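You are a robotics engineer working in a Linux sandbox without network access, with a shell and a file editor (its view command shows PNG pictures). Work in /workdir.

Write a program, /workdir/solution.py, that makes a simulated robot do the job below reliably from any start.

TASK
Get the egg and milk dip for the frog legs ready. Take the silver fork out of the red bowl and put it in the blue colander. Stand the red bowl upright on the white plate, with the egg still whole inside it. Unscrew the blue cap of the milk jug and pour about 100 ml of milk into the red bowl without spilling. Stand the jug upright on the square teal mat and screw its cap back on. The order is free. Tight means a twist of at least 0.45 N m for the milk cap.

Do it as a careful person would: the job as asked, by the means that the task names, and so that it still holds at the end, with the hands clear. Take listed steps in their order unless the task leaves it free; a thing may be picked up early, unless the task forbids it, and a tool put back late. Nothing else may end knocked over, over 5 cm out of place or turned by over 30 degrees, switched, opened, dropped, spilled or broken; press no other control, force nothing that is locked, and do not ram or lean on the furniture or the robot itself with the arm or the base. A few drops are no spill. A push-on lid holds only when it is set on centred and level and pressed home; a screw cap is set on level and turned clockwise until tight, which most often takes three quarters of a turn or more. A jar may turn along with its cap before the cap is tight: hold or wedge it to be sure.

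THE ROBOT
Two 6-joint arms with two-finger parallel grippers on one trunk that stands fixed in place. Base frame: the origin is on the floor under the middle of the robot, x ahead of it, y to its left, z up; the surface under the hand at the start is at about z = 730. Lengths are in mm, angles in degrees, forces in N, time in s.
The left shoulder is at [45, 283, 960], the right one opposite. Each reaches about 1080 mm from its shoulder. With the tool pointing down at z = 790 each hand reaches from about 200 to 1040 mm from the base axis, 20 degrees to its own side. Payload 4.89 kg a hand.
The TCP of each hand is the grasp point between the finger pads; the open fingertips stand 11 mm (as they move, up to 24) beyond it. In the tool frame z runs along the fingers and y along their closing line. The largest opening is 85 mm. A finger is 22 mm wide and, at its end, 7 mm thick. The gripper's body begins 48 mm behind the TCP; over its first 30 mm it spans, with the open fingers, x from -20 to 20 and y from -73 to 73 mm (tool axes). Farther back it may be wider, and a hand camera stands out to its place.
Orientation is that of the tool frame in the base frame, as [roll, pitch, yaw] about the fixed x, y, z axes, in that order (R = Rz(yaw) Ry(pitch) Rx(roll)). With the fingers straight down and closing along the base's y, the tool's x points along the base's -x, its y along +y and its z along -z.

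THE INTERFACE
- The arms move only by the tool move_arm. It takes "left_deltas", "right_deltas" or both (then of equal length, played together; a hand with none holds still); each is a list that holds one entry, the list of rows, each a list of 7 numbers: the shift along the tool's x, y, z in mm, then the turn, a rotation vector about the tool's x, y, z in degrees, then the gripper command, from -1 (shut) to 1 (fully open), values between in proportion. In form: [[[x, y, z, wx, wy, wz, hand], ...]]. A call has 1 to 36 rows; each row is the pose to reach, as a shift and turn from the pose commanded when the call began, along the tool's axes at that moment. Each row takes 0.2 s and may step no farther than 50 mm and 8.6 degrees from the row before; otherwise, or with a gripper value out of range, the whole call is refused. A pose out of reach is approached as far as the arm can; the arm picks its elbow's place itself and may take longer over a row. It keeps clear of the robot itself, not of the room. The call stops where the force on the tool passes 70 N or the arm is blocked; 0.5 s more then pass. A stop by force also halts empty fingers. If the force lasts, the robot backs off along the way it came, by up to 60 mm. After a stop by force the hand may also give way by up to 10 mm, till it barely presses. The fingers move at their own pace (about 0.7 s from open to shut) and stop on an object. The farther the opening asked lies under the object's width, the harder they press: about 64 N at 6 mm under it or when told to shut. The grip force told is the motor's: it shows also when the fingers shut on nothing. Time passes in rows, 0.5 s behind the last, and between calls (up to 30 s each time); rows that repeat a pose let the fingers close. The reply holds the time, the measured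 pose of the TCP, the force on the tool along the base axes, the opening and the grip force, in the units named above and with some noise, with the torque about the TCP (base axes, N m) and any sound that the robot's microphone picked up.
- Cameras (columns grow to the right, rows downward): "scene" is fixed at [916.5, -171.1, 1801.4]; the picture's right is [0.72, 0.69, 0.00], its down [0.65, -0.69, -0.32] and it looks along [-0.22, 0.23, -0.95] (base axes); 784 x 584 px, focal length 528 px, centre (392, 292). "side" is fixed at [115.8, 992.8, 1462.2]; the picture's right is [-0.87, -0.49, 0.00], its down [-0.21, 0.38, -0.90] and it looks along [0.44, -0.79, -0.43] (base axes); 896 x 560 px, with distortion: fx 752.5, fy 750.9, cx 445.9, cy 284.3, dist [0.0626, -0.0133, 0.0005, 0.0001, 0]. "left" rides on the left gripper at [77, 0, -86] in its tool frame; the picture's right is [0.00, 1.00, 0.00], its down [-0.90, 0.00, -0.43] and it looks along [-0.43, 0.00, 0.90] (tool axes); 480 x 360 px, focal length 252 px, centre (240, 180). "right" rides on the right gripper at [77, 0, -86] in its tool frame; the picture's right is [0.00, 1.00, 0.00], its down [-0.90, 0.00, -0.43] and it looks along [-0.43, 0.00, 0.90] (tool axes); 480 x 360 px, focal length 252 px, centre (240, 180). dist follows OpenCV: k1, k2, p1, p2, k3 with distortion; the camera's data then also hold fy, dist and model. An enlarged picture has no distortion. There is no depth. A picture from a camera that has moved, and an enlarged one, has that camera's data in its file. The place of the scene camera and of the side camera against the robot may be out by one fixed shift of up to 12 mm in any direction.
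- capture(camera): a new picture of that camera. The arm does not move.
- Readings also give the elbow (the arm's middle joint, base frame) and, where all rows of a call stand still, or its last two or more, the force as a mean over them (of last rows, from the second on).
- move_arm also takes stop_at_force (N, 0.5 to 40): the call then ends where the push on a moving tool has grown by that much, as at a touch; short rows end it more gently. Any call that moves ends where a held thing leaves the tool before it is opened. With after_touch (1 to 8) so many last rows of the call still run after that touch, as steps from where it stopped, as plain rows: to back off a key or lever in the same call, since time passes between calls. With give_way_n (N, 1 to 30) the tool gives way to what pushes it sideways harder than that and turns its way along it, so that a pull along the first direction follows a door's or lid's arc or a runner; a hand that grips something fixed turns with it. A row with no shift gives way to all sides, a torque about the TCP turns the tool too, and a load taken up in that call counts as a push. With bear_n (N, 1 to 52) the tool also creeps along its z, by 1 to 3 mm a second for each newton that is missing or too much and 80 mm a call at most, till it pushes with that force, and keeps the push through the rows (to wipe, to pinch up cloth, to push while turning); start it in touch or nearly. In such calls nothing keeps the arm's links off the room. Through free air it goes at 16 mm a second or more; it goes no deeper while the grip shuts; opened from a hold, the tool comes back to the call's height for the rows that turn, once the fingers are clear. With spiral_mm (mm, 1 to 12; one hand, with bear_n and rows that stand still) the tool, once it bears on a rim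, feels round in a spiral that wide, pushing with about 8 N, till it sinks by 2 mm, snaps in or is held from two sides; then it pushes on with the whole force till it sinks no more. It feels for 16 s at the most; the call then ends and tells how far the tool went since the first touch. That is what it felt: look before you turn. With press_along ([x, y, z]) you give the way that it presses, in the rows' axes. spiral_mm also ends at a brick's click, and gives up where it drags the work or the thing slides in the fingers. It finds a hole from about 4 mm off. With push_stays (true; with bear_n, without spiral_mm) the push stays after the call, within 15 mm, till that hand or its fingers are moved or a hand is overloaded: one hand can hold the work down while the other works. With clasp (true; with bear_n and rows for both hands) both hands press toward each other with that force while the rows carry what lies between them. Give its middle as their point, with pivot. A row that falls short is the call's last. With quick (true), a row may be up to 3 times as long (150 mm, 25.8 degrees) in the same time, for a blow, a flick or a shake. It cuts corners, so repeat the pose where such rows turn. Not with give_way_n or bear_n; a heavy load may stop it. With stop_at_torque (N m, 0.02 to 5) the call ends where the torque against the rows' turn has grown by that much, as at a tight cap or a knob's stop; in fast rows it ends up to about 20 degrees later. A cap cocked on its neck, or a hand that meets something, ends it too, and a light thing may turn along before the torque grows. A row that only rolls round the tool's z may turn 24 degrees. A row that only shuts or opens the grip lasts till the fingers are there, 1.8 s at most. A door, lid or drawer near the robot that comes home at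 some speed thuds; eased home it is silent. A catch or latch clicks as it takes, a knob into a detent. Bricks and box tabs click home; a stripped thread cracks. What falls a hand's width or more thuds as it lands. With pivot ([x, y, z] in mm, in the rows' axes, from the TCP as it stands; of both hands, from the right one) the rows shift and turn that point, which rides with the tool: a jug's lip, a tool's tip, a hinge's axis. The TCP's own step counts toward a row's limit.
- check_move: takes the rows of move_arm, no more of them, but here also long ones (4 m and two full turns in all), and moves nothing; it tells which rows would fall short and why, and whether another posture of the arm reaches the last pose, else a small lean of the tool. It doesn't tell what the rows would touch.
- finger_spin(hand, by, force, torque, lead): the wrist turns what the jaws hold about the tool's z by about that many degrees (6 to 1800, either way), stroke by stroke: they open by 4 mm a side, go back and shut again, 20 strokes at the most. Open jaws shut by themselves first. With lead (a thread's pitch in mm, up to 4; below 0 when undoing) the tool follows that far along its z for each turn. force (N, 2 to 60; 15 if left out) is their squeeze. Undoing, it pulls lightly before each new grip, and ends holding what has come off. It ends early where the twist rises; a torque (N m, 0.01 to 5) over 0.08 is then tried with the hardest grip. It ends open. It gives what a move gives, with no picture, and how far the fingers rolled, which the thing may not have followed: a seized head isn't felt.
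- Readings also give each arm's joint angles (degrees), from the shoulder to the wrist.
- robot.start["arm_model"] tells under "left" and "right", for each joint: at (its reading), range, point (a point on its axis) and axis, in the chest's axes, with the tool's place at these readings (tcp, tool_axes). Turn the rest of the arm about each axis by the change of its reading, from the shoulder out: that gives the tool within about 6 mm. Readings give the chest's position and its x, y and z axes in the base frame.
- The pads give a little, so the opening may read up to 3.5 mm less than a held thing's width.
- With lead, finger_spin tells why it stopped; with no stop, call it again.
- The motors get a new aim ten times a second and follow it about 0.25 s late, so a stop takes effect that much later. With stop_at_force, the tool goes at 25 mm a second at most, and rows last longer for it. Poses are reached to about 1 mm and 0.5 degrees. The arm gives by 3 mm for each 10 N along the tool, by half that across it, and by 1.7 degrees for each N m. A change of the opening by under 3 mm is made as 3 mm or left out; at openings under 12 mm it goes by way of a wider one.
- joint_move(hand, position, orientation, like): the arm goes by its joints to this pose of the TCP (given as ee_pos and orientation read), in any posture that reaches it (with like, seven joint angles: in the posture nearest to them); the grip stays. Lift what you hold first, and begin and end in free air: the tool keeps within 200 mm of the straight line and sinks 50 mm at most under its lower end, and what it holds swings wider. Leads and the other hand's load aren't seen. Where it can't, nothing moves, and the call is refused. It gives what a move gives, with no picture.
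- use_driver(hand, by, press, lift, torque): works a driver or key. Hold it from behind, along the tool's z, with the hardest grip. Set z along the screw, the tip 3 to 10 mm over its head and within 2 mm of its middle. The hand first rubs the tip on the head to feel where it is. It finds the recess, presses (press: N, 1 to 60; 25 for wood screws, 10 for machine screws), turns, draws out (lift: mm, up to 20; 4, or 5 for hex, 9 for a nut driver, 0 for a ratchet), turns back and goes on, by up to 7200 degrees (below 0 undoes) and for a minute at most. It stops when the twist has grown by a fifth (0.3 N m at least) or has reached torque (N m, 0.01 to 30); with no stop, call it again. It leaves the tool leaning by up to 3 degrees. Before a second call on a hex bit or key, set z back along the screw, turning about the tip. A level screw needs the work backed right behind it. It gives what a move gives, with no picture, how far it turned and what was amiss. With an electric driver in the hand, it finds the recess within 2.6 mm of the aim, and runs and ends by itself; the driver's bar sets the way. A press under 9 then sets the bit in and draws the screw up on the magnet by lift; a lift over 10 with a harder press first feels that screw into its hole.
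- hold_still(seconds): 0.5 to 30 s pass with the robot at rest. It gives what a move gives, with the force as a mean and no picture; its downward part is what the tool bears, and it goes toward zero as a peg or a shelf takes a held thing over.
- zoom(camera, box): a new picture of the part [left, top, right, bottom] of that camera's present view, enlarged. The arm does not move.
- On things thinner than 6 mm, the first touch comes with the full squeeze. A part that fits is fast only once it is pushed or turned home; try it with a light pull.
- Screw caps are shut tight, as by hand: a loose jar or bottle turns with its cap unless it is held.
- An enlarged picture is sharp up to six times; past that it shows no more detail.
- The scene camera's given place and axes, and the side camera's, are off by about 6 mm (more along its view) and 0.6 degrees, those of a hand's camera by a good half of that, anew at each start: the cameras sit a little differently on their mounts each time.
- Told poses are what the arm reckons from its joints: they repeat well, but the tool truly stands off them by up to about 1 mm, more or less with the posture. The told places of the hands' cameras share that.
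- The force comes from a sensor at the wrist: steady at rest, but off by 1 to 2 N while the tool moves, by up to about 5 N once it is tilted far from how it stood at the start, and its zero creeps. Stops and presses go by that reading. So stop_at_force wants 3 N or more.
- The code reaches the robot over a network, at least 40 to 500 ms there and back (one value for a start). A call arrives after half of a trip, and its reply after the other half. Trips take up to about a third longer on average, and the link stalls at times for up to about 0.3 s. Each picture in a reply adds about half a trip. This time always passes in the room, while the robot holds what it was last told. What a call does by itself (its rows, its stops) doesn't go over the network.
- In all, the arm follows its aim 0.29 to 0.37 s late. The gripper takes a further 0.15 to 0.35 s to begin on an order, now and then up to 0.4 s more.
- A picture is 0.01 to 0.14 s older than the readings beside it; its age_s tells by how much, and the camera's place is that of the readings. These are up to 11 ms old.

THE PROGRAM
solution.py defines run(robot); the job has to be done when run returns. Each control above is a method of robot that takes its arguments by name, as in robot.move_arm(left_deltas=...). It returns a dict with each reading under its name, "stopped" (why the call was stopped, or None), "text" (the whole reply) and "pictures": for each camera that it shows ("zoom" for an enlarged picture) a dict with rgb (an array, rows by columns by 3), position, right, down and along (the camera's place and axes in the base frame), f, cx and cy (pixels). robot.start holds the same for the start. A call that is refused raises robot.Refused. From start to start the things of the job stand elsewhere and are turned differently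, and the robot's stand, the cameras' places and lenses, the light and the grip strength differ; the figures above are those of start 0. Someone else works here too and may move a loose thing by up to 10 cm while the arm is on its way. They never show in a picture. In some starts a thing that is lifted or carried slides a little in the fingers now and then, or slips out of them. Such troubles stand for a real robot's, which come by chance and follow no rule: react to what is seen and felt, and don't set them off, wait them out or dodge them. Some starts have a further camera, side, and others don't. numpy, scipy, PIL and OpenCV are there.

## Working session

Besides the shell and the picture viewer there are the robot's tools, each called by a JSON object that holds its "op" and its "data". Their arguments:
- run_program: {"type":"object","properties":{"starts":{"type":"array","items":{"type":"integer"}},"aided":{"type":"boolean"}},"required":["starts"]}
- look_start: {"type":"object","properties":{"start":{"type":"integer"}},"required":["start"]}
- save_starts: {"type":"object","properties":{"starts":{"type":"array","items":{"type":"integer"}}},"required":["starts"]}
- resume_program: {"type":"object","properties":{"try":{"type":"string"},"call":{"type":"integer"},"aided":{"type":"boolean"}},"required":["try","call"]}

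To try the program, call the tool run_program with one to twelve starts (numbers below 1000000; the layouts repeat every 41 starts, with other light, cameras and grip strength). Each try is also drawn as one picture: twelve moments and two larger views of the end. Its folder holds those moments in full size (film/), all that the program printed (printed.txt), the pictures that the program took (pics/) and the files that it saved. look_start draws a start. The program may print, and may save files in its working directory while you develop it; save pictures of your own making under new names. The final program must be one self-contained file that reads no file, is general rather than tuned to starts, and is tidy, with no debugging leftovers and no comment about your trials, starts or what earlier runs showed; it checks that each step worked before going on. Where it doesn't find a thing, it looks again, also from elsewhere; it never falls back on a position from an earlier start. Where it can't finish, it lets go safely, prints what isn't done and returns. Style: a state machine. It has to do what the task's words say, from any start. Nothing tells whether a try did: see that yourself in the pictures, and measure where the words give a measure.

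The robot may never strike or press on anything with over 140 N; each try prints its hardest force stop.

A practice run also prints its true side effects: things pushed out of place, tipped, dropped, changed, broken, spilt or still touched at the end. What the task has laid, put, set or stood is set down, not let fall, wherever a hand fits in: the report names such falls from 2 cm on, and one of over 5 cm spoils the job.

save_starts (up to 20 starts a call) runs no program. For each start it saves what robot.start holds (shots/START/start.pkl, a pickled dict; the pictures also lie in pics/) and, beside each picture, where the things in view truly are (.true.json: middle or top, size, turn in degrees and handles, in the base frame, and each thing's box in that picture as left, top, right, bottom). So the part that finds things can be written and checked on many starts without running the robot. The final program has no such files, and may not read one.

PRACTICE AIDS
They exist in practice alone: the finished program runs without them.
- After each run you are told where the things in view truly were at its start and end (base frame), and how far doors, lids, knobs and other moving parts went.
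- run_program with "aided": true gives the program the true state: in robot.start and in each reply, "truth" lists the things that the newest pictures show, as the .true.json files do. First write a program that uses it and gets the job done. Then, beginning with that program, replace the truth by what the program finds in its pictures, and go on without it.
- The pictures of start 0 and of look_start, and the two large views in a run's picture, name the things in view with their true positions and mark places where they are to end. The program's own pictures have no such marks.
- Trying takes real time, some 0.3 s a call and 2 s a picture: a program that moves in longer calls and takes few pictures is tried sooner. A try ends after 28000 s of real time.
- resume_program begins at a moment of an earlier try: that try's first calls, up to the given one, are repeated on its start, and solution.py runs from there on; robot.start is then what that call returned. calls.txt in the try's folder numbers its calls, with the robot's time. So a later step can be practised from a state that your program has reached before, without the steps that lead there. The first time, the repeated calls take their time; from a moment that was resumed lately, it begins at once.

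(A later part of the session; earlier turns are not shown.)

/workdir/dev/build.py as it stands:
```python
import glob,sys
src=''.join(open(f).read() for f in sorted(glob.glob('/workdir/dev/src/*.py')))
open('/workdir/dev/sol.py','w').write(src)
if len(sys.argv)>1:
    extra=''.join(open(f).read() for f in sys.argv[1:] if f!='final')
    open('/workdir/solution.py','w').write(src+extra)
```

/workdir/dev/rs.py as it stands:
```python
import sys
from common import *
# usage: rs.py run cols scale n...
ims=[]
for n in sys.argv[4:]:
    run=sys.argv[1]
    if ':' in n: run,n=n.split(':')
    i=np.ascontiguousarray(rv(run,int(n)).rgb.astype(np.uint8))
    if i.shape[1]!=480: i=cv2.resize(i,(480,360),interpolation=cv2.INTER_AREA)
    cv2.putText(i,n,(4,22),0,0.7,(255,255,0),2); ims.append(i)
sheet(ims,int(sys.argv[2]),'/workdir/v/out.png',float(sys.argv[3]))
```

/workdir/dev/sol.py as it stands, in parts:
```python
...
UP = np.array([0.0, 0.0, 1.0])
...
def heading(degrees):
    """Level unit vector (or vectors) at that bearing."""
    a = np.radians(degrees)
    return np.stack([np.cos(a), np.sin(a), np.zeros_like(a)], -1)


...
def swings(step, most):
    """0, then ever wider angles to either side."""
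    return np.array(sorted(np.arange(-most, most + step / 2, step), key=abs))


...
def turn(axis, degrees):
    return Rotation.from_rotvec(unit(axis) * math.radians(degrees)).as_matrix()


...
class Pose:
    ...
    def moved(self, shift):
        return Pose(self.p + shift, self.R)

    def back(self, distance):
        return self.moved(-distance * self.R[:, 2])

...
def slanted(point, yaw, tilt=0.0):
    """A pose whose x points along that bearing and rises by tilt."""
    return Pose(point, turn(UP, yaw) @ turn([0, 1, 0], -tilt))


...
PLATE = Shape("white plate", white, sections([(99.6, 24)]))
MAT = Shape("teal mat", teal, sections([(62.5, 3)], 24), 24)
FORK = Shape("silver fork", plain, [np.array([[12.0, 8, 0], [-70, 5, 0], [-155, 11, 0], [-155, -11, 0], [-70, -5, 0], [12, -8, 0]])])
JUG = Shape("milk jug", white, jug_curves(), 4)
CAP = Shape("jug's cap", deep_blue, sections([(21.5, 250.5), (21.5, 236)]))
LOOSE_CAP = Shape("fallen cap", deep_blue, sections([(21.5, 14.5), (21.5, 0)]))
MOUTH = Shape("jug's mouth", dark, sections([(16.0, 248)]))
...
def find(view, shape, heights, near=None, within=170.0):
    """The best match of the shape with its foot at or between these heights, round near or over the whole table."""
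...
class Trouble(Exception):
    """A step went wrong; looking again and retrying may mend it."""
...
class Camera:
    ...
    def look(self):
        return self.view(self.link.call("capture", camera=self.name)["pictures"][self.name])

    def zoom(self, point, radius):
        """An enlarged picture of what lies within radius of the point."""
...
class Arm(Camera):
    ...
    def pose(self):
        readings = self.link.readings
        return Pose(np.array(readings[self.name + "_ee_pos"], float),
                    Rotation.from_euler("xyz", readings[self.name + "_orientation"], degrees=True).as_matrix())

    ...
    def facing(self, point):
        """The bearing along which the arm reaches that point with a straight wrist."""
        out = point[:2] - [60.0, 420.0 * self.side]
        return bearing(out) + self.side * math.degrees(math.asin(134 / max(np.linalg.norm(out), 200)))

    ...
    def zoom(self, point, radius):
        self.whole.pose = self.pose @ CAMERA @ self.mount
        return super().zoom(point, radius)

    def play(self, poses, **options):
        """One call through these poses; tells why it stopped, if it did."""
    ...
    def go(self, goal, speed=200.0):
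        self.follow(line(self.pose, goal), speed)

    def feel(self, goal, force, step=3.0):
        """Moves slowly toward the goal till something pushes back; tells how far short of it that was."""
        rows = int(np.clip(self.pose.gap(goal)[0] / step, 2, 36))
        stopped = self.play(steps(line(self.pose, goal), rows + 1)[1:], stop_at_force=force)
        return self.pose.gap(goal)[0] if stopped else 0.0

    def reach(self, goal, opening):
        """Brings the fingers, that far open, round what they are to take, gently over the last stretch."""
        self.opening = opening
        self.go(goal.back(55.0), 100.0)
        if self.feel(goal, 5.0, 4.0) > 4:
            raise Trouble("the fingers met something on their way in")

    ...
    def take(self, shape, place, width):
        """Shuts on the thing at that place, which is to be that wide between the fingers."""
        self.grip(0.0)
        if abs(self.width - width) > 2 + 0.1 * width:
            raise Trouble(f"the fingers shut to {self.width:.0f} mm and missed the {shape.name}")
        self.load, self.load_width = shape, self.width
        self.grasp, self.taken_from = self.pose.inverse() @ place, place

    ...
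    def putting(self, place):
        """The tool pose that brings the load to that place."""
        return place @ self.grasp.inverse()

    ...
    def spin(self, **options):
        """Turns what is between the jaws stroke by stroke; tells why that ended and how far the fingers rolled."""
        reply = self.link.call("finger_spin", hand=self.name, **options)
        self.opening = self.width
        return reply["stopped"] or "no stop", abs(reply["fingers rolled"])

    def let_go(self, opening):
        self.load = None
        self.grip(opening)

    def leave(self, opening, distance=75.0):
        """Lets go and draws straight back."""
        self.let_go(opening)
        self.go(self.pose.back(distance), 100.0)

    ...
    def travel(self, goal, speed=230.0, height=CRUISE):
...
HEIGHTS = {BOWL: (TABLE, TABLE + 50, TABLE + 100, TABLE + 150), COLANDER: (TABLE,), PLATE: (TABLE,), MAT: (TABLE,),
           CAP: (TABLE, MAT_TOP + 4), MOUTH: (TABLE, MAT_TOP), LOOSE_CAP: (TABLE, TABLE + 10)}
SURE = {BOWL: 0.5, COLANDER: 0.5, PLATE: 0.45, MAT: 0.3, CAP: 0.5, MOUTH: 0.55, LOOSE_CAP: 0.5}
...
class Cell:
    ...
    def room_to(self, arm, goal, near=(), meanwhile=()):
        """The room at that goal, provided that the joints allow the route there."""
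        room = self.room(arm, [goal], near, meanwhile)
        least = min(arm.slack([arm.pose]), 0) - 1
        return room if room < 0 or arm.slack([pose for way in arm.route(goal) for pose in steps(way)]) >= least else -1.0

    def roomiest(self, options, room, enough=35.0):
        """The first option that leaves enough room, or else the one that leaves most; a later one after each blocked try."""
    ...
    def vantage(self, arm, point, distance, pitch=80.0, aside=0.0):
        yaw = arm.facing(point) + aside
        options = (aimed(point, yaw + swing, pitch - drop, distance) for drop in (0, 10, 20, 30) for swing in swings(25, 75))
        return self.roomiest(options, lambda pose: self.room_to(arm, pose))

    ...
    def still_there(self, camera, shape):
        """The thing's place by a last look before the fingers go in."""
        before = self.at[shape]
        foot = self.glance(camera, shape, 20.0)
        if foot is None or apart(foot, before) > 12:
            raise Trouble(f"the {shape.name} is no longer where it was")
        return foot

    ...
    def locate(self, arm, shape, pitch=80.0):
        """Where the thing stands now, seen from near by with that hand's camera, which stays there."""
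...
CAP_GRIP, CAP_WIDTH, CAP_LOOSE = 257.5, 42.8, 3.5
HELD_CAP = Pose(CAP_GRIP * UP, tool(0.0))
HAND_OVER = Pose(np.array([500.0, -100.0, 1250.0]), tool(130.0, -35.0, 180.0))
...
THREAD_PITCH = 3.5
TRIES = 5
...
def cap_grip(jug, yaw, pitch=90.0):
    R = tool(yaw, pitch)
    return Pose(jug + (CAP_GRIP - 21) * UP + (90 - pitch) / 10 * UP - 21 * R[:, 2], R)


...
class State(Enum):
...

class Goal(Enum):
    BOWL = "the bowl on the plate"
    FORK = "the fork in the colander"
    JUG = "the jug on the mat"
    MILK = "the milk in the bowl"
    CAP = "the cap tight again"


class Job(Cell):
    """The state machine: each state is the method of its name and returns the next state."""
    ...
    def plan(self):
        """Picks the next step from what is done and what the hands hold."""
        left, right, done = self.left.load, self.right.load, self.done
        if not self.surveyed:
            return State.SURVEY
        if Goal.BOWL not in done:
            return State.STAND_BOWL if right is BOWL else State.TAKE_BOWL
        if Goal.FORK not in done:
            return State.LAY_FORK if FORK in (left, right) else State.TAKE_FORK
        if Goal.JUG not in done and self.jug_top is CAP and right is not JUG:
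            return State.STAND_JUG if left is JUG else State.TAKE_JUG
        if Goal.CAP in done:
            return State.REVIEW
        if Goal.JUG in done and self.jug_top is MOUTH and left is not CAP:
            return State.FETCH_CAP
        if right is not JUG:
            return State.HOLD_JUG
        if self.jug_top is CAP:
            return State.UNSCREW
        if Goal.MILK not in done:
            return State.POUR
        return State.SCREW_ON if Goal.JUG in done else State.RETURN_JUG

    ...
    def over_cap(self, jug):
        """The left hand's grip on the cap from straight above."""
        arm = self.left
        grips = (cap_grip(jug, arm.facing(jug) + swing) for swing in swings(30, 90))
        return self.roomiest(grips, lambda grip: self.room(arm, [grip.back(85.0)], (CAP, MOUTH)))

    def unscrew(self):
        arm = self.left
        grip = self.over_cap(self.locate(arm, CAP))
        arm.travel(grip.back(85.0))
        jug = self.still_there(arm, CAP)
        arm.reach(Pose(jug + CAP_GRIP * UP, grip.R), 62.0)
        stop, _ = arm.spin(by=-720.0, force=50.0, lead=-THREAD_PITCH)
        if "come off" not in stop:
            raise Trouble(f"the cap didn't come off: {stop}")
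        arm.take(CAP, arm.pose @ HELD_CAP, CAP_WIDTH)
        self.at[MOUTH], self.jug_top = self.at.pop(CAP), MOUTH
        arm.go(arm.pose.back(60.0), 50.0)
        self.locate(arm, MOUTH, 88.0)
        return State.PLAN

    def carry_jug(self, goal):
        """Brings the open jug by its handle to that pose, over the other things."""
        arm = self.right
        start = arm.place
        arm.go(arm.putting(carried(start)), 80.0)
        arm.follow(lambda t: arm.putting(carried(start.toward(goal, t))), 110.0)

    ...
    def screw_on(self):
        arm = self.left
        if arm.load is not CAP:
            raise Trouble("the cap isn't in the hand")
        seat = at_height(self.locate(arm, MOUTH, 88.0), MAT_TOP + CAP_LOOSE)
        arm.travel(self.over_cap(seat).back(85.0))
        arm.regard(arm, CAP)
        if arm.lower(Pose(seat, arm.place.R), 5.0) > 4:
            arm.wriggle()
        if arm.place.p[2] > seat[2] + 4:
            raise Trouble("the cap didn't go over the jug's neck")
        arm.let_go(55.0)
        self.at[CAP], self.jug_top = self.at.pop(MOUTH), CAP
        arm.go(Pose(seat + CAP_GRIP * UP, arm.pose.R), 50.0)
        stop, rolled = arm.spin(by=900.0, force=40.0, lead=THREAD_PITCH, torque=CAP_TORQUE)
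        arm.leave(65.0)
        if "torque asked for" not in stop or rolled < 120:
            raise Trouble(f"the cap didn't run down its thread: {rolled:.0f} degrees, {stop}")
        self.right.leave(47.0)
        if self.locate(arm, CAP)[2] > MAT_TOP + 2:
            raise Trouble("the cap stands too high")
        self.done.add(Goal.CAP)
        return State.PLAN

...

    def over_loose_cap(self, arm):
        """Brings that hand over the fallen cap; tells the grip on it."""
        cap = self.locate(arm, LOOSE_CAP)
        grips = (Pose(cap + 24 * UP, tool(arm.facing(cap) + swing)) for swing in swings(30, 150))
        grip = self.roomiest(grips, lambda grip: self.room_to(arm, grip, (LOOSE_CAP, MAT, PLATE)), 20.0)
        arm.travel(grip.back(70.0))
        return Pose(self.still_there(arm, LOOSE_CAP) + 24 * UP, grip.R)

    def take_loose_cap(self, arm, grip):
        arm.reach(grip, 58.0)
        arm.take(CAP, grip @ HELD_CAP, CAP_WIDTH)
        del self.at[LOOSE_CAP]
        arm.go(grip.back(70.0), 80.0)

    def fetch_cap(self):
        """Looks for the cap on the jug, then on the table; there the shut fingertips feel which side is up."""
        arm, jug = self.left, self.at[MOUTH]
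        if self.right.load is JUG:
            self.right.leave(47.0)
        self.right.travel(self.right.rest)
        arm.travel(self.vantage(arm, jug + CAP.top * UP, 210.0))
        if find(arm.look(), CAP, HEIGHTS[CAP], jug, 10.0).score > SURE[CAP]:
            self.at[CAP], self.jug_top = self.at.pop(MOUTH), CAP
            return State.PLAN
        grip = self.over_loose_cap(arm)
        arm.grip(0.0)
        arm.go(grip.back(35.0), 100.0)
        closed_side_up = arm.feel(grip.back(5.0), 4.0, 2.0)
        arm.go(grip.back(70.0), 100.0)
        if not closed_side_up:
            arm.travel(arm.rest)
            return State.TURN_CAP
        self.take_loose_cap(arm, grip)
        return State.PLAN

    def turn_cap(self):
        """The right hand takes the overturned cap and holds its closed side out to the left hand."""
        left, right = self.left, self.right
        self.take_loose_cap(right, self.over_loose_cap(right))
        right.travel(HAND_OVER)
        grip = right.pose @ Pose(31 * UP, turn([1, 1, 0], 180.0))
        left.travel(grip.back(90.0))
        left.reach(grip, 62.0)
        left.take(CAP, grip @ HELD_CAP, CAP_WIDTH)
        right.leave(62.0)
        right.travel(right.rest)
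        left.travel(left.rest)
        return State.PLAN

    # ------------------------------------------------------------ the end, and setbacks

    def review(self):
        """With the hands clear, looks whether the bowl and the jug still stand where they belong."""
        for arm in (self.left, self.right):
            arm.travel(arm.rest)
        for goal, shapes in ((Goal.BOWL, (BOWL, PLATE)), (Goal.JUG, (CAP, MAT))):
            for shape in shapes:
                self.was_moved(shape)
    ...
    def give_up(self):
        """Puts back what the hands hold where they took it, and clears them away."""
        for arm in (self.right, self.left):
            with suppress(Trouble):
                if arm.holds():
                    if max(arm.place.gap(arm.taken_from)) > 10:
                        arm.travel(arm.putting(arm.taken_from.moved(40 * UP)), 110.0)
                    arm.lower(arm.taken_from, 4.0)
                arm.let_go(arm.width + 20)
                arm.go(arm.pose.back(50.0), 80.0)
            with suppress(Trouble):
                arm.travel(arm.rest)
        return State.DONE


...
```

```bash
cd /workdir/runs; for s in 6 8 10; do echo == $s; grep -E "fetch_cap|turn_cap|spin|give_up|_drop" 026_start$s/log.txt | sed 's/move_arm  play//; s/<run.* \(left\|right\) p/ \1 p/' | cut -c1-210 | head -42; done
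```

```text
== 6
135 t300.6 finger_spin  spin<unscrew left p[585, 155, 1001] w42.5 g58.8 F[-0.9, -0.1, -0.4] M[0.03, -0.12, -0.01] STOP it has come off its thread and is still held fingers rolled=-331.0 || fingers rolled: -331.
143 t319.1 <_drop<hooked left p[616, 281, 900] w62.4 g0.2 F[-1.1, -0.1, 0.3] M[0.01, -0.16, 0.0] heard=thud || heard: thud
144 t321.2 <_drop<hooked left p[616, 281, 900] w0.0 g43.2 F[-1.2, 0.0, 0.1] M[0.0, -0.17, 0.01]
149 t332.5 <grip<let_go<leave<fetch_cap right p[545, 121, 918] w46.8 g0.0 F[2.0, -1.0, -0.1] M[0.1, 0.15, 0.28]
150 t334.9 <follow<go<leave<fetch_cap right p[500, 86, 967] w46.8 g0.0 F[2.4, -1.3, -0.8] M[0.19, 0.12, 0.32]
151 t337.1 <follow<travel<fetch_cap right p[500, 85, 1090] w85.0 g0.1 F[2.2, -1.6, -0.7] M[0.21, 0.09, 0.31]
152 t341.4 <follow<travel<fetch_cap right p[360, -520, 1169] w85.0 g0.2 F[0.0, 0.6, -0.4] M[-0.09, 0.02, 0.01]
153 t345.1 <follow<travel<fetch_cap left p[628, 145, 1106] w84.6 g0.0 F[-1.3, 0.3, 0.6] M[-0.07, -0.13, 0.0]
154 t345.1 capture left look<fetch_cap<run<run<<module><_run_code
156 t348.9 capture scene look<sweep<search<locate<over_loose_cap<fetch_cap
157 t353.7 <follow<travel<locate<over_loose_cap<fetch_cap left p[615, 287, 1089] w84.6 g0.0 F[-1.4, 0.3, 0.5] M[0.0, -0.19, 0.07]
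158 t356.2 <follow<travel<locate<over_loose_cap<fetch_cap left p[614, 286, 876] w84.6 g0.0 F[-1.3, 0.2, 1.0] M[0.07, -0.16, 0.08]
165 t371.7 <follow<travel<fetch_cap left p[629, 145, 1108] w84.6 g0.0 F[-0.9, 0.4, 0.4] M[-0.05, -0.09, -0.01]
166 t371.7 capture left look<fetch_cap<run<run<<module><_run_code
167 t375.3 <follow<travel<locate<over_loose_cap<fetch_cap left p[614, 282, 1090] w84.6 g0.1 F[-1.1, 0.0, 0.3] M[0.04, -0.18, 0.06]
168 t377.9 <follow<travel<locate<over_loose_cap<fetch_cap left p[614, 282, 875] w84.6 g0.1 F[-1.2, 0.2, 0.7] M[0.04, -0.16, 0.07]
175 t393.3 <follow<travel<fetch_cap left p[630, 146, 1106] w84.6 g0.0 F[-1.1, 0.3, 0.1] M[-0.05, -0.14, 0.01]
176 t393.3 capture left look<fetch_cap<run<run<<module><_run_code
177 t396.9 <follow<travel<locate<over_loose_cap<fetch_cap left p[614, 283, 1089] w84.6 g0.0 F[-1.4, -0.5, 0.7] M[0.14, -0.21, 0.07]
178 t399.4 <follow<travel<locate<over_loose_cap<fetch_cap left p[615, 282, 875] w84.6 g0.0 F[-0.8, 0.0, 0.9] M[0.06, -0.11, 0.04]
185 t414.8 <follow<travel<fetch_cap left p[628, 145, 1108] w84.6 g0.0 F[-1.1, 0.0, 0.5] M[0.03, -0.15, -0.01]
186 t414.8 capture left look<fetch_cap<run<run<<module><_run_code
187 t418.5 <follow<travel<locate<over_loose_cap<fetch_cap left p[613, 283, 1090] w84.6 g0.1 F[-1.4, 0.3, 0.7] M[0.02, -0.18, 0.06]
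188 t421.1 <follow<travel<locate<over_loose_cap<fetch_cap left p[614, 283, 875] w84.6 g0.1 F[-1.3, -0.2, 0.5] M[0.09, -0.17, 0.1]
195 t436.4 <follow<travel<fetch_cap left p[628, 145, 1107] w84.6 g0.1 F[-1.0, 0.2, 0.1] M[-0.01, -0.14, -0.01]
196 t436.4 capture left look<fetch_cap<run<run<<module><_run_code
197 t440.1 <follow<travel<locate<over_loose_cap<fetch_cap left p[614, 282, 1090] w84.6 g0.0 F[-1.4, 0.0, 0.4] M[0.05, -0.19, 0.09]
198 t442.6 <follow<travel<locate<over_loose_cap<fetch_cap left p[615, 283, 876] w84.6 g0.0 F[-1.2, 0.3, 0.6] M[0.03, -0.14, 0.08]
200 t444.1 <grip<let_go<give_up right p[360, -520, 1169] w85.0 g0.1 F[-0.2, 0.4, -0.1] M[-0.06, -0.03, -0.01]
201 t446.4 <follow<go<give_up right p[360, -520, 1219] w85.0 g0.1 F[0.1, 0.2, -0.9] M[-0.05, 0.01, -0.01]
202 t448.3 <follow<travel<give_up right p[360, -520, 1170] w85.0 g0.1 F[0.0, 0.6, 0.5] M[-0.08, 0.01, 0.01]
203 t449.6 <grip<let_go<give_up left p[614, 283, 876] w84.6 g0.0 F[-1.2, 0.3, 0.5] M[0.01, -0.14, 0.08]
204 t451.9 <follow<go<give_up left p[610, 300, 922] w84.6 g0.0 F[-1.3, -0.5, 0.3] M[0.13, -0.18, 0.06]
205 t454.2 <follow<travel<give_up left p[610, 300, 1091] w84.6 g0.1 F[-1.5, -0.2, 0.4] M[0.08, -0.21, 0.07]
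206 t458.5 <follow<travel<give_up left p[361, 520, 1171] w84.6 g0.1 F[-0.6, 0.2, 0.0] M[-0.02, -0.09, -0.01]
== 8
135 t307.3 finger_spin  spin<unscrew left p[707, 224, 1002] w42.8 g62.4 F[-0.3, -0.4, -0.5] M[0.05, -0.07, -0.02] STOP it has come off its thread and is still held fingers rolled=-331.0 || fingers rolled: -331.
143 t325.4 <_drop<hooked left p[708, 224, 1017] w62.8 g0.1 F[-0.8, -0.2, -0.2] M[0.0, -0.12, -0.01]
144 t327.7 <_drop<hooked left p[708, 224, 1017] w0.0 g50.7 F[-0.6, 0.0, -0.2] M[-0.03, -0.1, 0.0]
148 t337.7 <grip<let_go<leave<fetch_cap right p[666, 190, 920] w46.8 g0.1 F[-1.5, -0.1, 1.6] M[-0.08, -0.06, -0.08]
149 t340.0 <follow<go<leave<fetch_cap right p[621, 154, 968] w46.8 g0.1 F[-1.4, 0.7, 1.5] M[-0.16, -0.05, -0.14]
150 t342.1 <follow<travel<fetch_cap right p[621, 154, 1091] w85.2 g0.1 F[-1.3, 0.6, 0.3] M[-0.05, -0.14, -0.15]
151 t346.9 <follow<travel<fetch_cap right p[359, -520, 1169] w85.2 g0.2 F[0.4, 0.0, 0.4] M[0.02, 0.07, -0.01]
152 t350.6 <follow<travel<fetch_cap left p[750, 220, 1106] w85.2 g0.0 F[-0.5, 0.4, -0.6] M[-0.05, -0.05, -0.02]
153 t350.6 capture left look<fetch_cap<run<run<<module><_run_code
167 t388.9 finger_spin  spin<unscrew left p[704, 230, 997] w63.6 g0.1 F[-0.8, -0.2, -0.9] M[0.04, -0.11, -0.02] STOP it turns too hard, or the strokes slip, at about 1.33 N m fingers rolled=-11.0 || fingers rol
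178 t424.9 finger_spin  spin<unscrew left p[697, 235, 997] w63.2 g0.0 F[-0.6, -0.1, 0.4] M[0.02, -0.07, 0.0] STOP it turns too hard, or the strokes slip, at about 1.31 N m fingers rolled=-11.0 || fingers rolled
189 t461.0 finger_spin  spin<unscrew left p[689, 240, 997] w63.6 g0.0 F[-0.1, -0.8, -0.2] M[0.11, 0.01, -0.02] STOP it turns too hard, or the strokes slip, at about 1.43 N m fingers rolled=-12.0 || fingers roll
200 t496.9 finger_spin  spin<unscrew left p[680, 242, 997] w63.2 g0.0 F[0.0, -0.5, -0.5] M[0.07, -0.01, -0.02] STOP it turns too hard, or the strokes slip, at about 1.28 N m fingers rolled=-12.0 || fingers roll
211 t533.2 finger_spin  spin<unscrew left p[671, 243, 997] w63.6 g0.0 F[-0.4, -0.3, -0.4] M[0.04, -0.06, -0.02] STOP it turns too hard, or the strokes slip, at about 1.26 N m fingers rolled=-12.0 || fingers rol
212 t535.1 <follow<go<lower<give_up right p[665, 190, 948] w16.0 g64.0 F[-1.6, 0.1, -7.5] M[-0.27, -0.23, -0.1]
213 t538.6 <feel<lower<give_up right p[665, 190, 924] w16.0 g63.1 F[-1.5, 0.5, -1.1] M[-0.35, -0.19, -0.17] STOP stopped in row 14 (right hand): the force on the tool changed by as much as was asked; the comman
214 t540.4 <grip<let_go<give_up right p[665, 189, 925] w36.0 g0.1 F[-1.6, -0.9, 2.1] M[-0.14, -0.08, -0.09]
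215 t542.7 <follow<go<give_up right p[636, 165, 956] w36.0 g0.1 F[-1.0, 0.7, -3.1] M[-0.28, -0.12, -0.11]
216 t544.9 <follow<travel<give_up right p[635, 164, 1095] w85.6 g0.5 F[-1.9, 1.2, 2.7] M[-0.2, 0.02, -0.22]
217 t549.8 <follow<travel<give_up right p[357, -519, 1154] w85.2 g0.1 F[0.7, 0.0, 0.4] M[0.04, 0.12, 0.01] heard=thud, thud || heard: thud, thud
218 t551.8 <grip<let_go<give_up left p[671, 243, 996] w83.6 g0.1 F[-0.1, -0.2, -0.6] M[0.02, -0.01, 0.0]
219 t554.1 <follow<go<give_up left p[671, 243, 1047] w83.6 g0.1 F[-0.7, 0.2, -0.2] M[-0.01, -0.1, -0.03]
220 t555.8 <follow<travel<give_up left p[672, 243, 1090] w83.6 g0.0 F[-0.8, -1.0, -1.0] M[0.14, -0.13, -0.01]
221 t559.4 <follow<travel<give_up left p[361, 520, 1170] w83.6 g0.0 F[-0.5, -0.4, -0.3] M[0.06, -0.06, -0.01]
== 10
135 t337.5 finger_spin  spin<unscrew left p[606, 230, 1001] w42.8 g58.7 F[0.6, 0.9, 0.1] M[-0.15, 0.09, -0.01] STOP it has come off its thread and is still held fingers rolled=-331.0 || fingers rolled: -331.0 |
143 t356.9 <_drop<hooked left p[581, 230, 1017] w62.1 g0.1 F[0.0, 0.5, 1.0] M[-0.09, 0.01, 0.01] heard=thud || heard: thud
144 t359.6 <_drop<hooked left p[581, 230, 1016] w0.0 g47.3 F[-0.1, 0.8, 0.6] M[-0.13, 0.0, 0.03]
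148 t369.7 <grip<let_go<leave<fetch_cap right p[567, 195, 919] w46.8 g0.0 F[-0.3, 1.9, -1.0] M[-0.12, -0.09, -0.23]
149 t372.2 <follow<go<leave<fetch_cap right p[524, 158, 967] w46.8 g0.0 F[0.4, 1.8, -1.2] M[-0.09, -0.06, -0.17]
150 t374.5 <follow<travel<fetch_cap right p[523, 158, 1090] w85.2 g0.1 F[0.0, 1.5, -0.8] M[-0.11, -0.08, -0.19]
151 t379.5 <follow<travel<fetch_cap right p[360, -520, 1169] w85.2 g0.0 F[-0.4, 0.6, -0.4] M[-0.08, -0.06, -0.01]
152 t383.2 <follow<travel<fetch_cap left p[650, 227, 1107] w85.2 g0.1 F[-0.4, 0.9, 0.7] M[-0.14, -0.05, 0.01]
153 t383.2 capture left look<fetch_cap<run<run<<module><_run_code
155 t387.4 capture scene look<sweep<search<locate<over_loose_cap<fetch_cap
156 t390.5 <follow<travel<locate<over_loose_cap<fetch_cap left p[417, 542, 1090] w85.2 g0.1 F[-0.5, 0.9, 0.3] M[-0.15, -0.07, 0.01]
157 t393.1 <follow<travel<locate<over_loose_cap<fetch_cap left p[417, 542, 868] w85.2 g0.2 F[0.0, 0.9, 0.2] M[-0.14, 0.0, 0.01]
159 t396.4 <follow<travel<over_loose_cap<fetch_cap left p[418, 543, 1090] w85.2 g0.0 F[-0.2, 0.7, -0.2] M[-0.1, -0.03, -0.01]
160 t398.3 <follow<travel<over_loose_cap<fetch_cap left p[387, 516, 1090] w85.2 g0.1 F[0.2, 0.5, 0.5] M[-0.09, 0.03, 0.0]
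161 t401.2 <follow<travel<over_loose_cap<fetch_cap left p[385, 515, 824] w85.2 g0.1 F[0.1, 0.4, 1.1] M[-0.08, 0.02, 0.02]
163 t404.2 <grip<fetch_cap left p[385, 515, 824] w0.0 g46.7 F[0.3, 0.3, 0.8] M[-0.06, 0.05, 0.01]
164 t406.3 <follow<go<fetch_cap left p[387, 517, 789] w0.0 g47.0 F[0.1, 0.3, 0.8] M[-0.06, 0.01, 0.02]
165 t409.6 <feel<fetch_cap left p[387, 517, 769] w0.0 g46.6 F[0.6, 1.0, 1.2] M[-0.13, 0.06, 0.01] STOP stopped in row 12 (left hand): the force on the tool changed by as much as was asked; the commanded pose no
166 t411.9 <follow<go<fetch_cap left p[386, 517, 824] w0.0 g47.3 F[-0.6, 0.7, 0.3] M[-0.12, -0.07, -0.01]
167 t413.8 <follow<go<reach<take_loose_cap<fetch_cap left p[386, 516, 809] w58.0 g0.1 F[0.1, 0.7, 0.5] M[-0.12, 0.04, 0.02]
168 t417.4 <feel<reach<take_loose_cap<fetch_cap left p[386, 517, 753] w58.0 g0.1 F[-0.3, 1.2, 1.0] M[-0.18, -0.04, 0.01]
169 t419.5 <grip<take<take_loose_cap<fetch_cap left p[386, 517, 754] w42.8 g57.7 F[-0.4, 1.0, 1.2] M[-0.15, -0.04, 0.0]
170 t422.2 <follow<go<take_loose_cap<fetch_cap left p[386, 517, 825] w42.8 g58.2 F[-0.3, 0.5, 0.0] M[-0.09, -0.04, 0.0]
275 t617.4 finger_spin  spin<screw_on left p[607, 226, 994] w62.4 g0.1 F[0.7, 0.3, 0.4] M[-0.06, 0.11, 0.0] STOP the twist at the wrist rose to the torque asked for fingers rolled=276.0 || fingers rolled: 276.0
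```

```bash
cd /workdir/dev; python3 rs.py x 3 1.0 026_start5:139 026_start7:266 026_start7:267 026_start6:159 026_start8:153 026_start10:158
```

```text
(no output)
```

View /workdir/v/out.png

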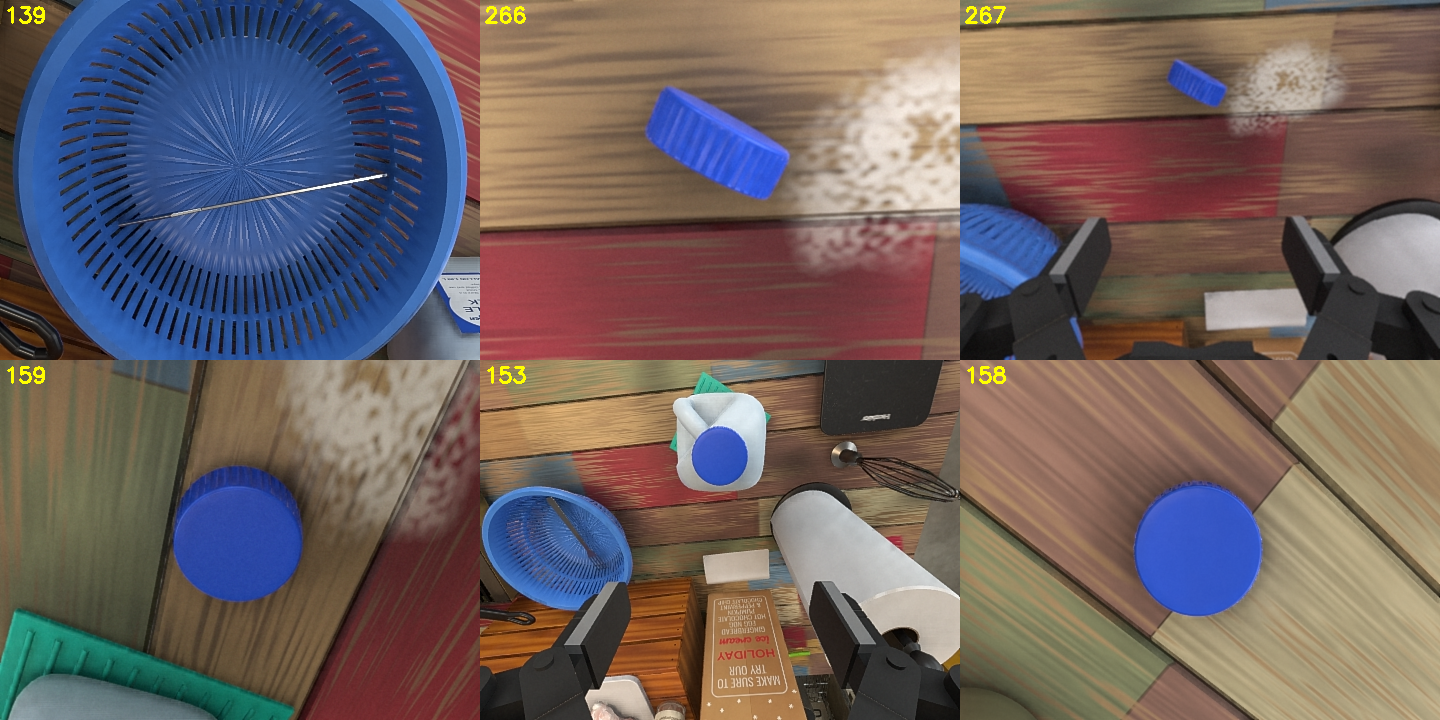

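```bash
cd /workdir/dev; python3 - <<'E'
p='src/70_job.py'; s=open(p).read()
s=s.replace('''class Goal(Enum):''','''FORK_STATES = {State.TAKE_FORK, State.LAY_FORK, State.FETCH_FORK}


class Goal(Enum):''')
s=s.replace('''        """Picks the next step from what is done and what the hands hold."""
        left, right, done = self.left.load, self.right.load, self.done
''','''        """Picks the next step from what is done and what the hands hold; only the fork can be left out."""
        left, right, done = self.left.load, self.right.load, self.done
        given_up = {state for state, count in self.setbacks.items() if count >= TRIES}
        if given_up - FORK_STATES:
            return State.DONE
''')
s=s.replace("        if Goal.FORK not in done:\n            return State.LAY_FORK if FORK in (left, right) else","        if Goal.FORK not in done and not given_up:\n            return State.LAY_FORK if right is FORK else")
s=s.replace('''                arm.let_go(arm.width + 20)
                arm.go(arm.pose.back(50.0), 80.0)
            with suppress(Trouble):
                arm.travel(arm.rest)
        return State.DONE
''','''                arm.leave(arm.width + 30)
            with suppress(Trouble):
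                arm.travel(arm.rest)
        return State.PLAN
''')
a=s.index("    def unscrew(self):"); b=s.index("    def carry_jug(self, goal):")
s=s[:a]+'''    def reach_cap(self):
        arm = self.left
        grip = self.over_cap(self.locate(arm, CAP))
        arm.travel(grip.back(85.0))
        arm.reach(Pose(self.still_there(arm, CAP) + CAP_GRIP * UP, grip.R), 62.0)

    def lift_cap(self):
        """Lifts the loose cap off the neck, and looks that the jug is open."""
        arm = self.left
        arm.take(CAP, arm.pose @ HELD_CAP, CAP_WIDTH)
        self.at[MOUTH], self.jug_top = self.at.pop(CAP), MOUTH
        arm.go(arm.pose.back(60.0), 50.0)
        self.locate(arm, MOUTH, 88.0)

    def unscrew(self):
        self.reach_cap()
        stop, _ = self.left.spin(by=-720.0, force=50.0, lead=-THREAD_PITCH)
        if "come off" not in stop:
            raise Trouble(f"the cap didn't come off: {stop}")
        self.lift_cap()
        return State.PLAN

'''+s[b:]
s=s.replace('''        arm.travel(self.over_cap(seat).back(85.0))
''','''        grip = self.over_cap(seat)
        arm.travel(arm.putting(grip.back(85.0) @ HELD_CAP))
''')
s=s.replace("        arm.go(Pose(seat + CAP_GRIP * UP, arm.pose.R), 50.0)\n","        arm.go(grip, 50.0)\n")
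a=s.index("    def over_loose_cap(self, arm):"); b=s.index("    # ------------------------------------------------------------ the end")
s=s[:a]+'''    def over_loose_cap(self, arm):
        """Brings that hand over the fallen cap; tells the grip on it, and the place of a jug that would wear it so."""
        below = (CAP.top - LOOSE_CAP.top - 2) * UP
        cap = self.locate(arm, LOOSE_CAP)
        options = [(arm.facing(cap) + swing, pitch) for pitch in (90.0, 70.0, 55.0) for swing in swings(30, 150)]
        yaw, pitch = self.roomiest(options, lambda option: self.room_to(
            arm, cap_grip(cap - below, *option), (LOOSE_CAP, MAT, PLATE)), 12.0)
        arm.travel(cap_grip(cap - below, yaw, pitch).back(70.0))
        foot = self.still_there(arm, LOOSE_CAP) - below
        return cap_grip(foot, yaw, pitch), slanted(foot, yaw)

    def take_loose_cap(self, arm, grip, place):
        arm.reach(grip, 58.0)
        arm.take(CAP, place, CAP_WIDTH)
        del self.at[LOOSE_CAP]
        arm.go(grip.moved(70 * UP), 80.0)

    def fetch_cap(self):
        """Looks for the cap on the jug's neck, then on the table; there the shut fingertips feel which side is up."""
        arm, jug = self.left, self.at[MOUTH]
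        arm.travel(self.vantage(arm, jug + CAP.top * UP, 210.0))
        if find(arm.look(), CAP, HEIGHTS[CAP], jug, 10.0).score > SURE[CAP]:
            self.at[CAP] = self.at.pop(MOUTH)
            self.reach_cap()
            self.lift_cap()
            return State.PLAN
        if self.right.load is JUG:
            self.right.leave(47.0)
        self.right.travel(self.right.rest)
        grip, place = self.over_loose_cap(arm)
        arm.grip(0.0)
        arm.go(grip.moved(35 * UP), 100.0)
        closed_side_up = arm.feel(grip.moved(5 * UP), 4.0, 2.0)
        arm.go(grip.back(70.0), 100.0)
        if not closed_side_up:
            arm.travel(arm.rest)
            return State.TURN_CAP
        self.take_loose_cap(arm, grip, place)
        return State.PLAN

    def turn_cap(self):
        """The right hand takes the overturned cap and holds its closed side out to the left hand."""
        left, right = self.left, self.right
        self.take_loose_cap(right, *self.over_loose_cap(right))
        right.travel(right.putting(HAND_OVER @ HELD_CAP))
        grip = right.place @ HELD_CAP @ Pose(31 * UP, turn([1, 1, 0], 180.0))
        left.travel(grip.back(90.0))
        left.reach(grip, 62.0)
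        left.take(CAP, grip @ HELD_CAP, CAP_WIDTH)
        right.leave(62.0)
        right.travel(right.rest)
        left.travel(left.rest)
        return State.PLAN

'''+s[b:]
open(p,'w').write(s)
E
python3 build.py; python3 -c "
from sol import *
g=cap_grip(np.zeros(3),37.); print((g@HELD_CAP).p.round(2),(g@HELD_CAP).yaw, (HELD_CAP@HELD_CAP).p)"; sed -n 120,128p /workdir/runs/026_start4/calls.txt | cut -c1-200
cat > tA.py <<'E'

def run(robot):
    j = Job(robot)
    a = j.right
    p0 = a.pose
    print(p0.p)
    def show(t): print(t, a.pose.p, a.width, j.link.readings["right_ft_force"])
    for press in (3.0, 6.0):
        a.opening = 28.0
        a.go(p0.back(15), 50)
        a.go(p0.back(-press), 20)
        show("down")
        a.opening = 0.0
        a.play([p0.back(-press)] * 3)
        show("shut")
        a.zoom(a.pose.p - 20 * UP, 40)
        if a.width > 5:
            a.go(a.pose.back(40), 50); show("up"); a.look()
            break
        a.go(a.pose.back(15), 50)
E
python3 build.py tA.py
```

```text
[0. 0. 0.] 37.0 [0. 0. 0.]
120 281.6 s move_arm
121 287.6 s move_arm
122 290.4 s move_arm
123 293.1 s move_arm
124 301.1 s move_arm
125 303.5 s move_arm
126 305.1 s move_arm
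127 307.8 s move_arm
128 310.4 s move_arm
```

{"op": "resume_program", "data": {"try": "026_start4", "call": 124}}

```text
start 4: the program crashed; ended at 313 s after 8 calls; force stops 0; side effects: none; picture: runs/027_start4/film.png
truly, at the start (base frame, mm): fork middle [894.0, -295.0, 877.0], turned 85.0 degrees; colander middle [870.0, -9.0, 780.0], turned -90.0 degrees; red bowl middle [907.0, -320.0, 861.0], turned -90.0 degrees; dinner plate middle [371.0, -207.0, 742.0], turned -91.0 degrees; milk jug middle [906.0, 182.0, 854.0], turned -66.0 degrees; silicone trivet middle [535.0, 186.0, 732.0], turned 99.0 degrees; dial middle [560.0, 350.0, 778.0], turned to 0.0 degrees (shut 0.0, open 355.0); milk cap middle [906.0, 182.0, 973.0], turned -66.0 degrees; heat knob middle [635.0, -490.0, 772.0], turned to 0.0 degrees (shut 0.0, open 240.0); cast iron skillet middle [907.0, -279.0, 844.0], turned 73.0 degrees; kitchen timer middle [560.0, 350.0, 747.0], turned -90.0 degrees
truly, at the end (base frame, mm): fork middle [572.0, -126.0, 731.0], turned 40.0 degrees; colander middle [870.0, -9.0, 780.0], turned -90.0 degrees; red bowl middle [372.0, -207.0, 775.0], turned -92.0 degrees; dinner plate middle [371.0, -207.0, 742.0], turned -91.0 degrees; milk jug middle [906.0, 182.0, 854.0], turned -66.0 degrees; silicone trivet middle [535.0, 186.0, 732.0], turned 99.0 degrees; egg middle [400.0, -207.0, 762.0], turned 173.0 degrees; hot plate middle [820.0, -375.0, 774.0], turned -90.0 degrees; cast iron skillet middle [907.0, -279.0, 844.0], turned 73.0 degrees; heat knob middle [635.0, -490.0, 772.0], turned to 0.0 degrees (shut 0.0, open 240.0); tongs middle [335.0, -465.0, 745.0], turned -90.0 degrees
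truly, parts that move: dial turns from 0 (shut) to 355 (open) degrees: 0 at the start, 0 to 0 on the way, 0 at the end; heat knob turns from 0 (shut) to 240 (open) degrees: 0 at the start, 0 to 0 on the way, 0 at the end; kitchen scale tare button slides from 0 (shut) to 2 (open) mm: -0 at the start, -0 to -0 on the way, -0 at the end
[ 596.1 -107.3  753.3]
down [ 596.2 -107.7  753.1] 28.0 [-0.9, -1.0, 8.1]
shut [ 596.8 -105.6  755.1] 0.0 [-2.2, -0.4, 17.0]
Traceback (most recent call last):
  File "solution.py", line 1537, in run
    a.go(a.pose.back(15), 50)
    ~~~~^^^^^^^^^^^^^^^^^^^^^
  File "solution.py", line 655, in go
    self.follow(line(self.pose, goal), speed)
    ~~~~~~~~~~~^^^^^^^^^^^^^^^^^^^^^^^^^^^^^^
  File "solution.py", line 649, in follow
    raise Blocked(f"the {self.name} arm was stopped: {stopped}")
<run_path>.Blocked: the right arm was stopped: stopped in row 6 (right hand): the held thing left the tool; the commanded pose is now the measured one
```

```bash
cd /workdir/dev; cat > tA.py <<'E'

def run(robot):
    j = Job(robot)
    a = j.right
    p0 = a.pose
    def show(t): print(t, a.pose.p, a.width, j.link.readings["right_gripper_force"], j.link.readings["right_ft_force"])
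    for op, press in ((8.5, 1.0), (7.0, 3.0)):
        a.opening = 28.0
        a.play([p0.back(15)] * 4)
        a.play([p0.back(-press)] * 4)
        show("down")
        for o in (16.0, 12.5, op):
            a.opening = o
            a.play([p0.back(-press)] * 3)
            show("shut")
        print(a.play([p0.back(k * 5) for k in range(10)])); show("up")
        a.look()
        if j.link.readings["right_gripper_force"] > 5:
            print(a.play([p0.back(50 + k * 25) for k in range(6)])); show("up")
            break
E
python3 build.py tA.py
```

```text
(no output)
```

{"op": "resume_program", "data": {"try": "026_start4", "call": 124}}

```text
start 4: the program ran to its end; ended at 331 s after 17 calls; force stops 0; side effects: none; picture: runs/028_start4/film.png
truly, at the start (base frame, mm): fork middle [894.0, -295.0, 877.0], turned 85.0 degrees; colander middle [870.0, -9.0, 780.0], turned -90.0 degrees; red bowl middle [907.0, -320.0, 861.0], turned -90.0 degrees; dinner plate middle [371.0, -207.0, 742.0], turned -91.0 degrees; milk jug middle [906.0, 182.0, 854.0], turned -66.0 degrees; silicone trivet middle [535.0, 186.0, 732.0], turned 99.0 degrees; dial middle [560.0, 350.0, 778.0], turned to 0.0 degrees (shut 0.0, open 355.0); milk cap middle [906.0, 182.0, 973.0], turned -66.0 degrees; heat knob middle [635.0, -490.0, 772.0], turned to 0.0 degrees (shut 0.0, open 240.0); cast iron skillet middle [907.0, -279.0, 844.0], turned 73.0 degrees; kitchen timer middle [560.0, 350.0, 747.0], turned -90.0 degrees
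truly, at the end (base frame, mm): fork middle [571.0, -128.0, 731.0], turned 40.0 degrees; colander middle [870.0, -9.0, 780.0], turned -90.0 degrees; red bowl middle [372.0, -207.0, 775.0], turned -92.0 degrees; dinner plate middle [371.0, -207.0, 742.0], turned -91.0 degrees; milk jug middle [906.0, 182.0, 854.0], turned -66.0 degrees; silicone trivet middle [535.0, 186.0, 732.0], turned 99.0 degrees; egg middle [400.0, -207.0, 762.0], turned 173.0 degrees; hot plate middle [820.0, -375.0, 774.0], turned -90.0 degrees; cast iron skillet middle [907.0, -279.0, 844.0], turned 73.0 degrees; heat knob middle [635.0, -490.0, 772.0], turned to 0.0 degrees (shut 0.0, open 240.0); tongs middle [335.0, -465.0, 745.0], turned -90.0 degrees
truly, parts that move: dial turns from 0 (shut) to 355 (open) degrees: 0 at the start, 0 to 0 on the way, 0 at the end; heat knob turns from 0 (shut) to 240 (open) degrees: 0 at the start, 0 to 0 on the way, 0 at the end
down [ 596.  -107.6  753.2] 28.0 0.1 [0.4, -0.8, 3.6]
shut [ 596.5 -106.9  753.9] 16.0 0.6 [0.9, -0.3, 6.0]
shut [ 596.2 -106.2  753.9] 12.0 0.0 [-0.6, 0.9, 9.5]
shut [ 596.6 -107.3  755.2] 0.0 13.7 [-1.5, 2.0, 15.8]
stopped in row 6 (right hand): the held thing left the tool; the commanded pose is now the measured one
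up [ 595.1 -108.4  766.3] 8.0 0.1 [0.2, -0.3, -0.4]
down [ 595.7 -107.7  753.3] 28.0 0.0 [-1.5, -1.3, 7.8]
shut [ 595.1 -106.   753.9] 16.0 1.5 [-6.0, 0.8, 15.6]
shut [ 596.  -106.9  753.7] 12.5 3.2 [-10.2, 0.6, 25.2]
shut [ 599.  -106.8  755.3] 0.0 9.1 [-0.6, 0.0, 5.6]
stopped in row 5 (right hand): the held thing left the tool; the commanded pose is now the measured one
up [ 596.2 -107.8  766.7] 6.5 0.0 [0.2, -0.3, -0.2]
```

```bash
cd /workdir/dev; cat > tA.py <<'E'

def run(robot):
    j = Job(robot)
    a = j.right
    p0 = a.pose
    def show(t): print(t, a.pose.p, a.width, j.link.readings["right_gripper_force"], j.link.readings["right_ft_force"])
    p1 = Pose(np.array([572.0, -126.0, 753.3]) + 70 * heading(40), p0.R)
    for ops, press, pitch in (((15.5, 12.1), 1.0, 90), ((0.0,), 1.0, 90), ((0.0,), 1.0, 65)):
        a.opening = 28.0
        p = Pose(p1.p - 23 * UP + 11 * math.cos(math.radians(pitch)) * UP, p1.R @ turn([0, 1, 0], 90 - pitch)).back(23.0)
        a.play([a.pose.back(15)] * 4)
        a.go(p.back(20), 80)
        a.play([p.back(-press)] * 4)
        show("down")
        for o in ops:
            a.opening = o
            a.play([p.back(-press)] * 3)
            show("shut")
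        print(a.play([p.moved(k * 5 * UP) for k in range(10)])); show("up")
        a.look()
        if j.link.readings["right_gripper_force"] > 5 and a.width > 5:
            print(a.play([p.moved((50 + k * 25) * UP) for k in range(6)])); show("up")
            break
E
python3 build.py tA.py
```

```text
(no output)
```

{"op": "resume_program", "data": {"try": "026_start4", "call": 124}}

```text
start 4: the program ran to its end; ended at 341 s after 23 calls; force stops 0; side effects: fork is still touched; picture: runs/029_start4/film.png
truly, at the start (base frame, mm): fork middle [894.0, -295.0, 877.0], turned 85.0 degrees; colander middle [870.0, -9.0, 780.0], turned -90.0 degrees; red bowl middle [907.0, -320.0, 861.0], turned -90.0 degrees; dinner plate middle [371.0, -207.0, 742.0], turned -91.0 degrees; milk jug middle [906.0, 182.0, 854.0], turned -66.0 degrees; silicone trivet middle [535.0, 186.0, 732.0], turned 99.0 degrees; dial middle [560.0, 350.0, 778.0], turned to 0.0 degrees (shut 0.0, open 355.0); milk cap middle [906.0, 182.0, 973.0], turned -66.0 degrees; heat knob middle [635.0, -490.0, 772.0], turned to 0.0 degrees (shut 0.0, open 240.0); cast iron skillet middle [907.0, -279.0, 844.0], turned 73.0 degrees; kitchen timer middle [560.0, 350.0, 747.0], turned -90.0 degrees
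truly, at the end (base frame, mm): fork middle [572.0, -128.0, 906.0], turned 41.0 degrees; colander middle [870.0, -9.0, 780.0], turned -90.0 degrees; red bowl middle [372.0, -207.0, 775.0], turned -92.0 degrees; dinner plate middle [371.0, -207.0, 742.0], turned -91.0 degrees; milk jug middle [906.0, 182.0, 854.0], turned -66.0 degrees; silicone trivet middle [535.0, 186.0, 732.0], turned 99.0 degrees; egg middle [400.0, -207.0, 762.0], turned 173.0 degrees; cast iron skillet middle [907.0, -279.0, 844.0], turned 73.0 degrees; hot plate middle [820.0, -375.0, 774.0], turned -90.0 degrees; milk cap middle [906.0, 182.0, 973.0], turned -66.0 degrees; heat knob middle [635.0, -490.0, 772.0], turned to 0.0 degrees (shut 0.0, open 240.0)
truly, parts that move: dial turns from 0 (shut) to 355 (open) degrees: 0 at the start, 0 to 0 on the way, 0 at the end; heat knob turns from 0 (shut) to 240 (open) degrees: 0 at the start, 0 to 0 on the way, 0 at the end
down [624.7 -80.9 753.4] 28.0 0.3 [0.6, -0.1, 1.6]
shut [625.9 -81.  753.7] 16.0 0.8 [-1.1, -0.1, 5.3]
shut [626.3 -80.9 755. ] 11.2 0.3 [-1.2, -0.8, 10.5]
None
up [624.6 -81.  793.6] 11.2 0.2 [1.0, 0.1, -0.5]
down [625.4 -81.6 753.3] 28.0 0.2 [0.3, -0.4, 3.9]
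shut [625.8 -79.8 755.2] 0.0 49.5 [-0.7, -0.3, 8.9]
stopped in row 5 (right hand): the held thing left the tool; the commanded pose is now the measured one
up [625.7 -81.8 766.6] 0.0 46.2 [0.4, -0.2, -0.4]
down [618.4 -87.5 755.8] 28.0 0.3 [-0.5, -0.8, 2.1]
shut [617.9 -86.  756.3] 12.8 59.3 [-1.6, 0.8, 5.8]
None
up [618.2 -87.3 798.1] 12.8 59.8 [0.2, -0.6, -0.4]
None
up [618.1 -87.4 931.1] 12.8 59.7 [0.2, -0.8, -0.2]
```

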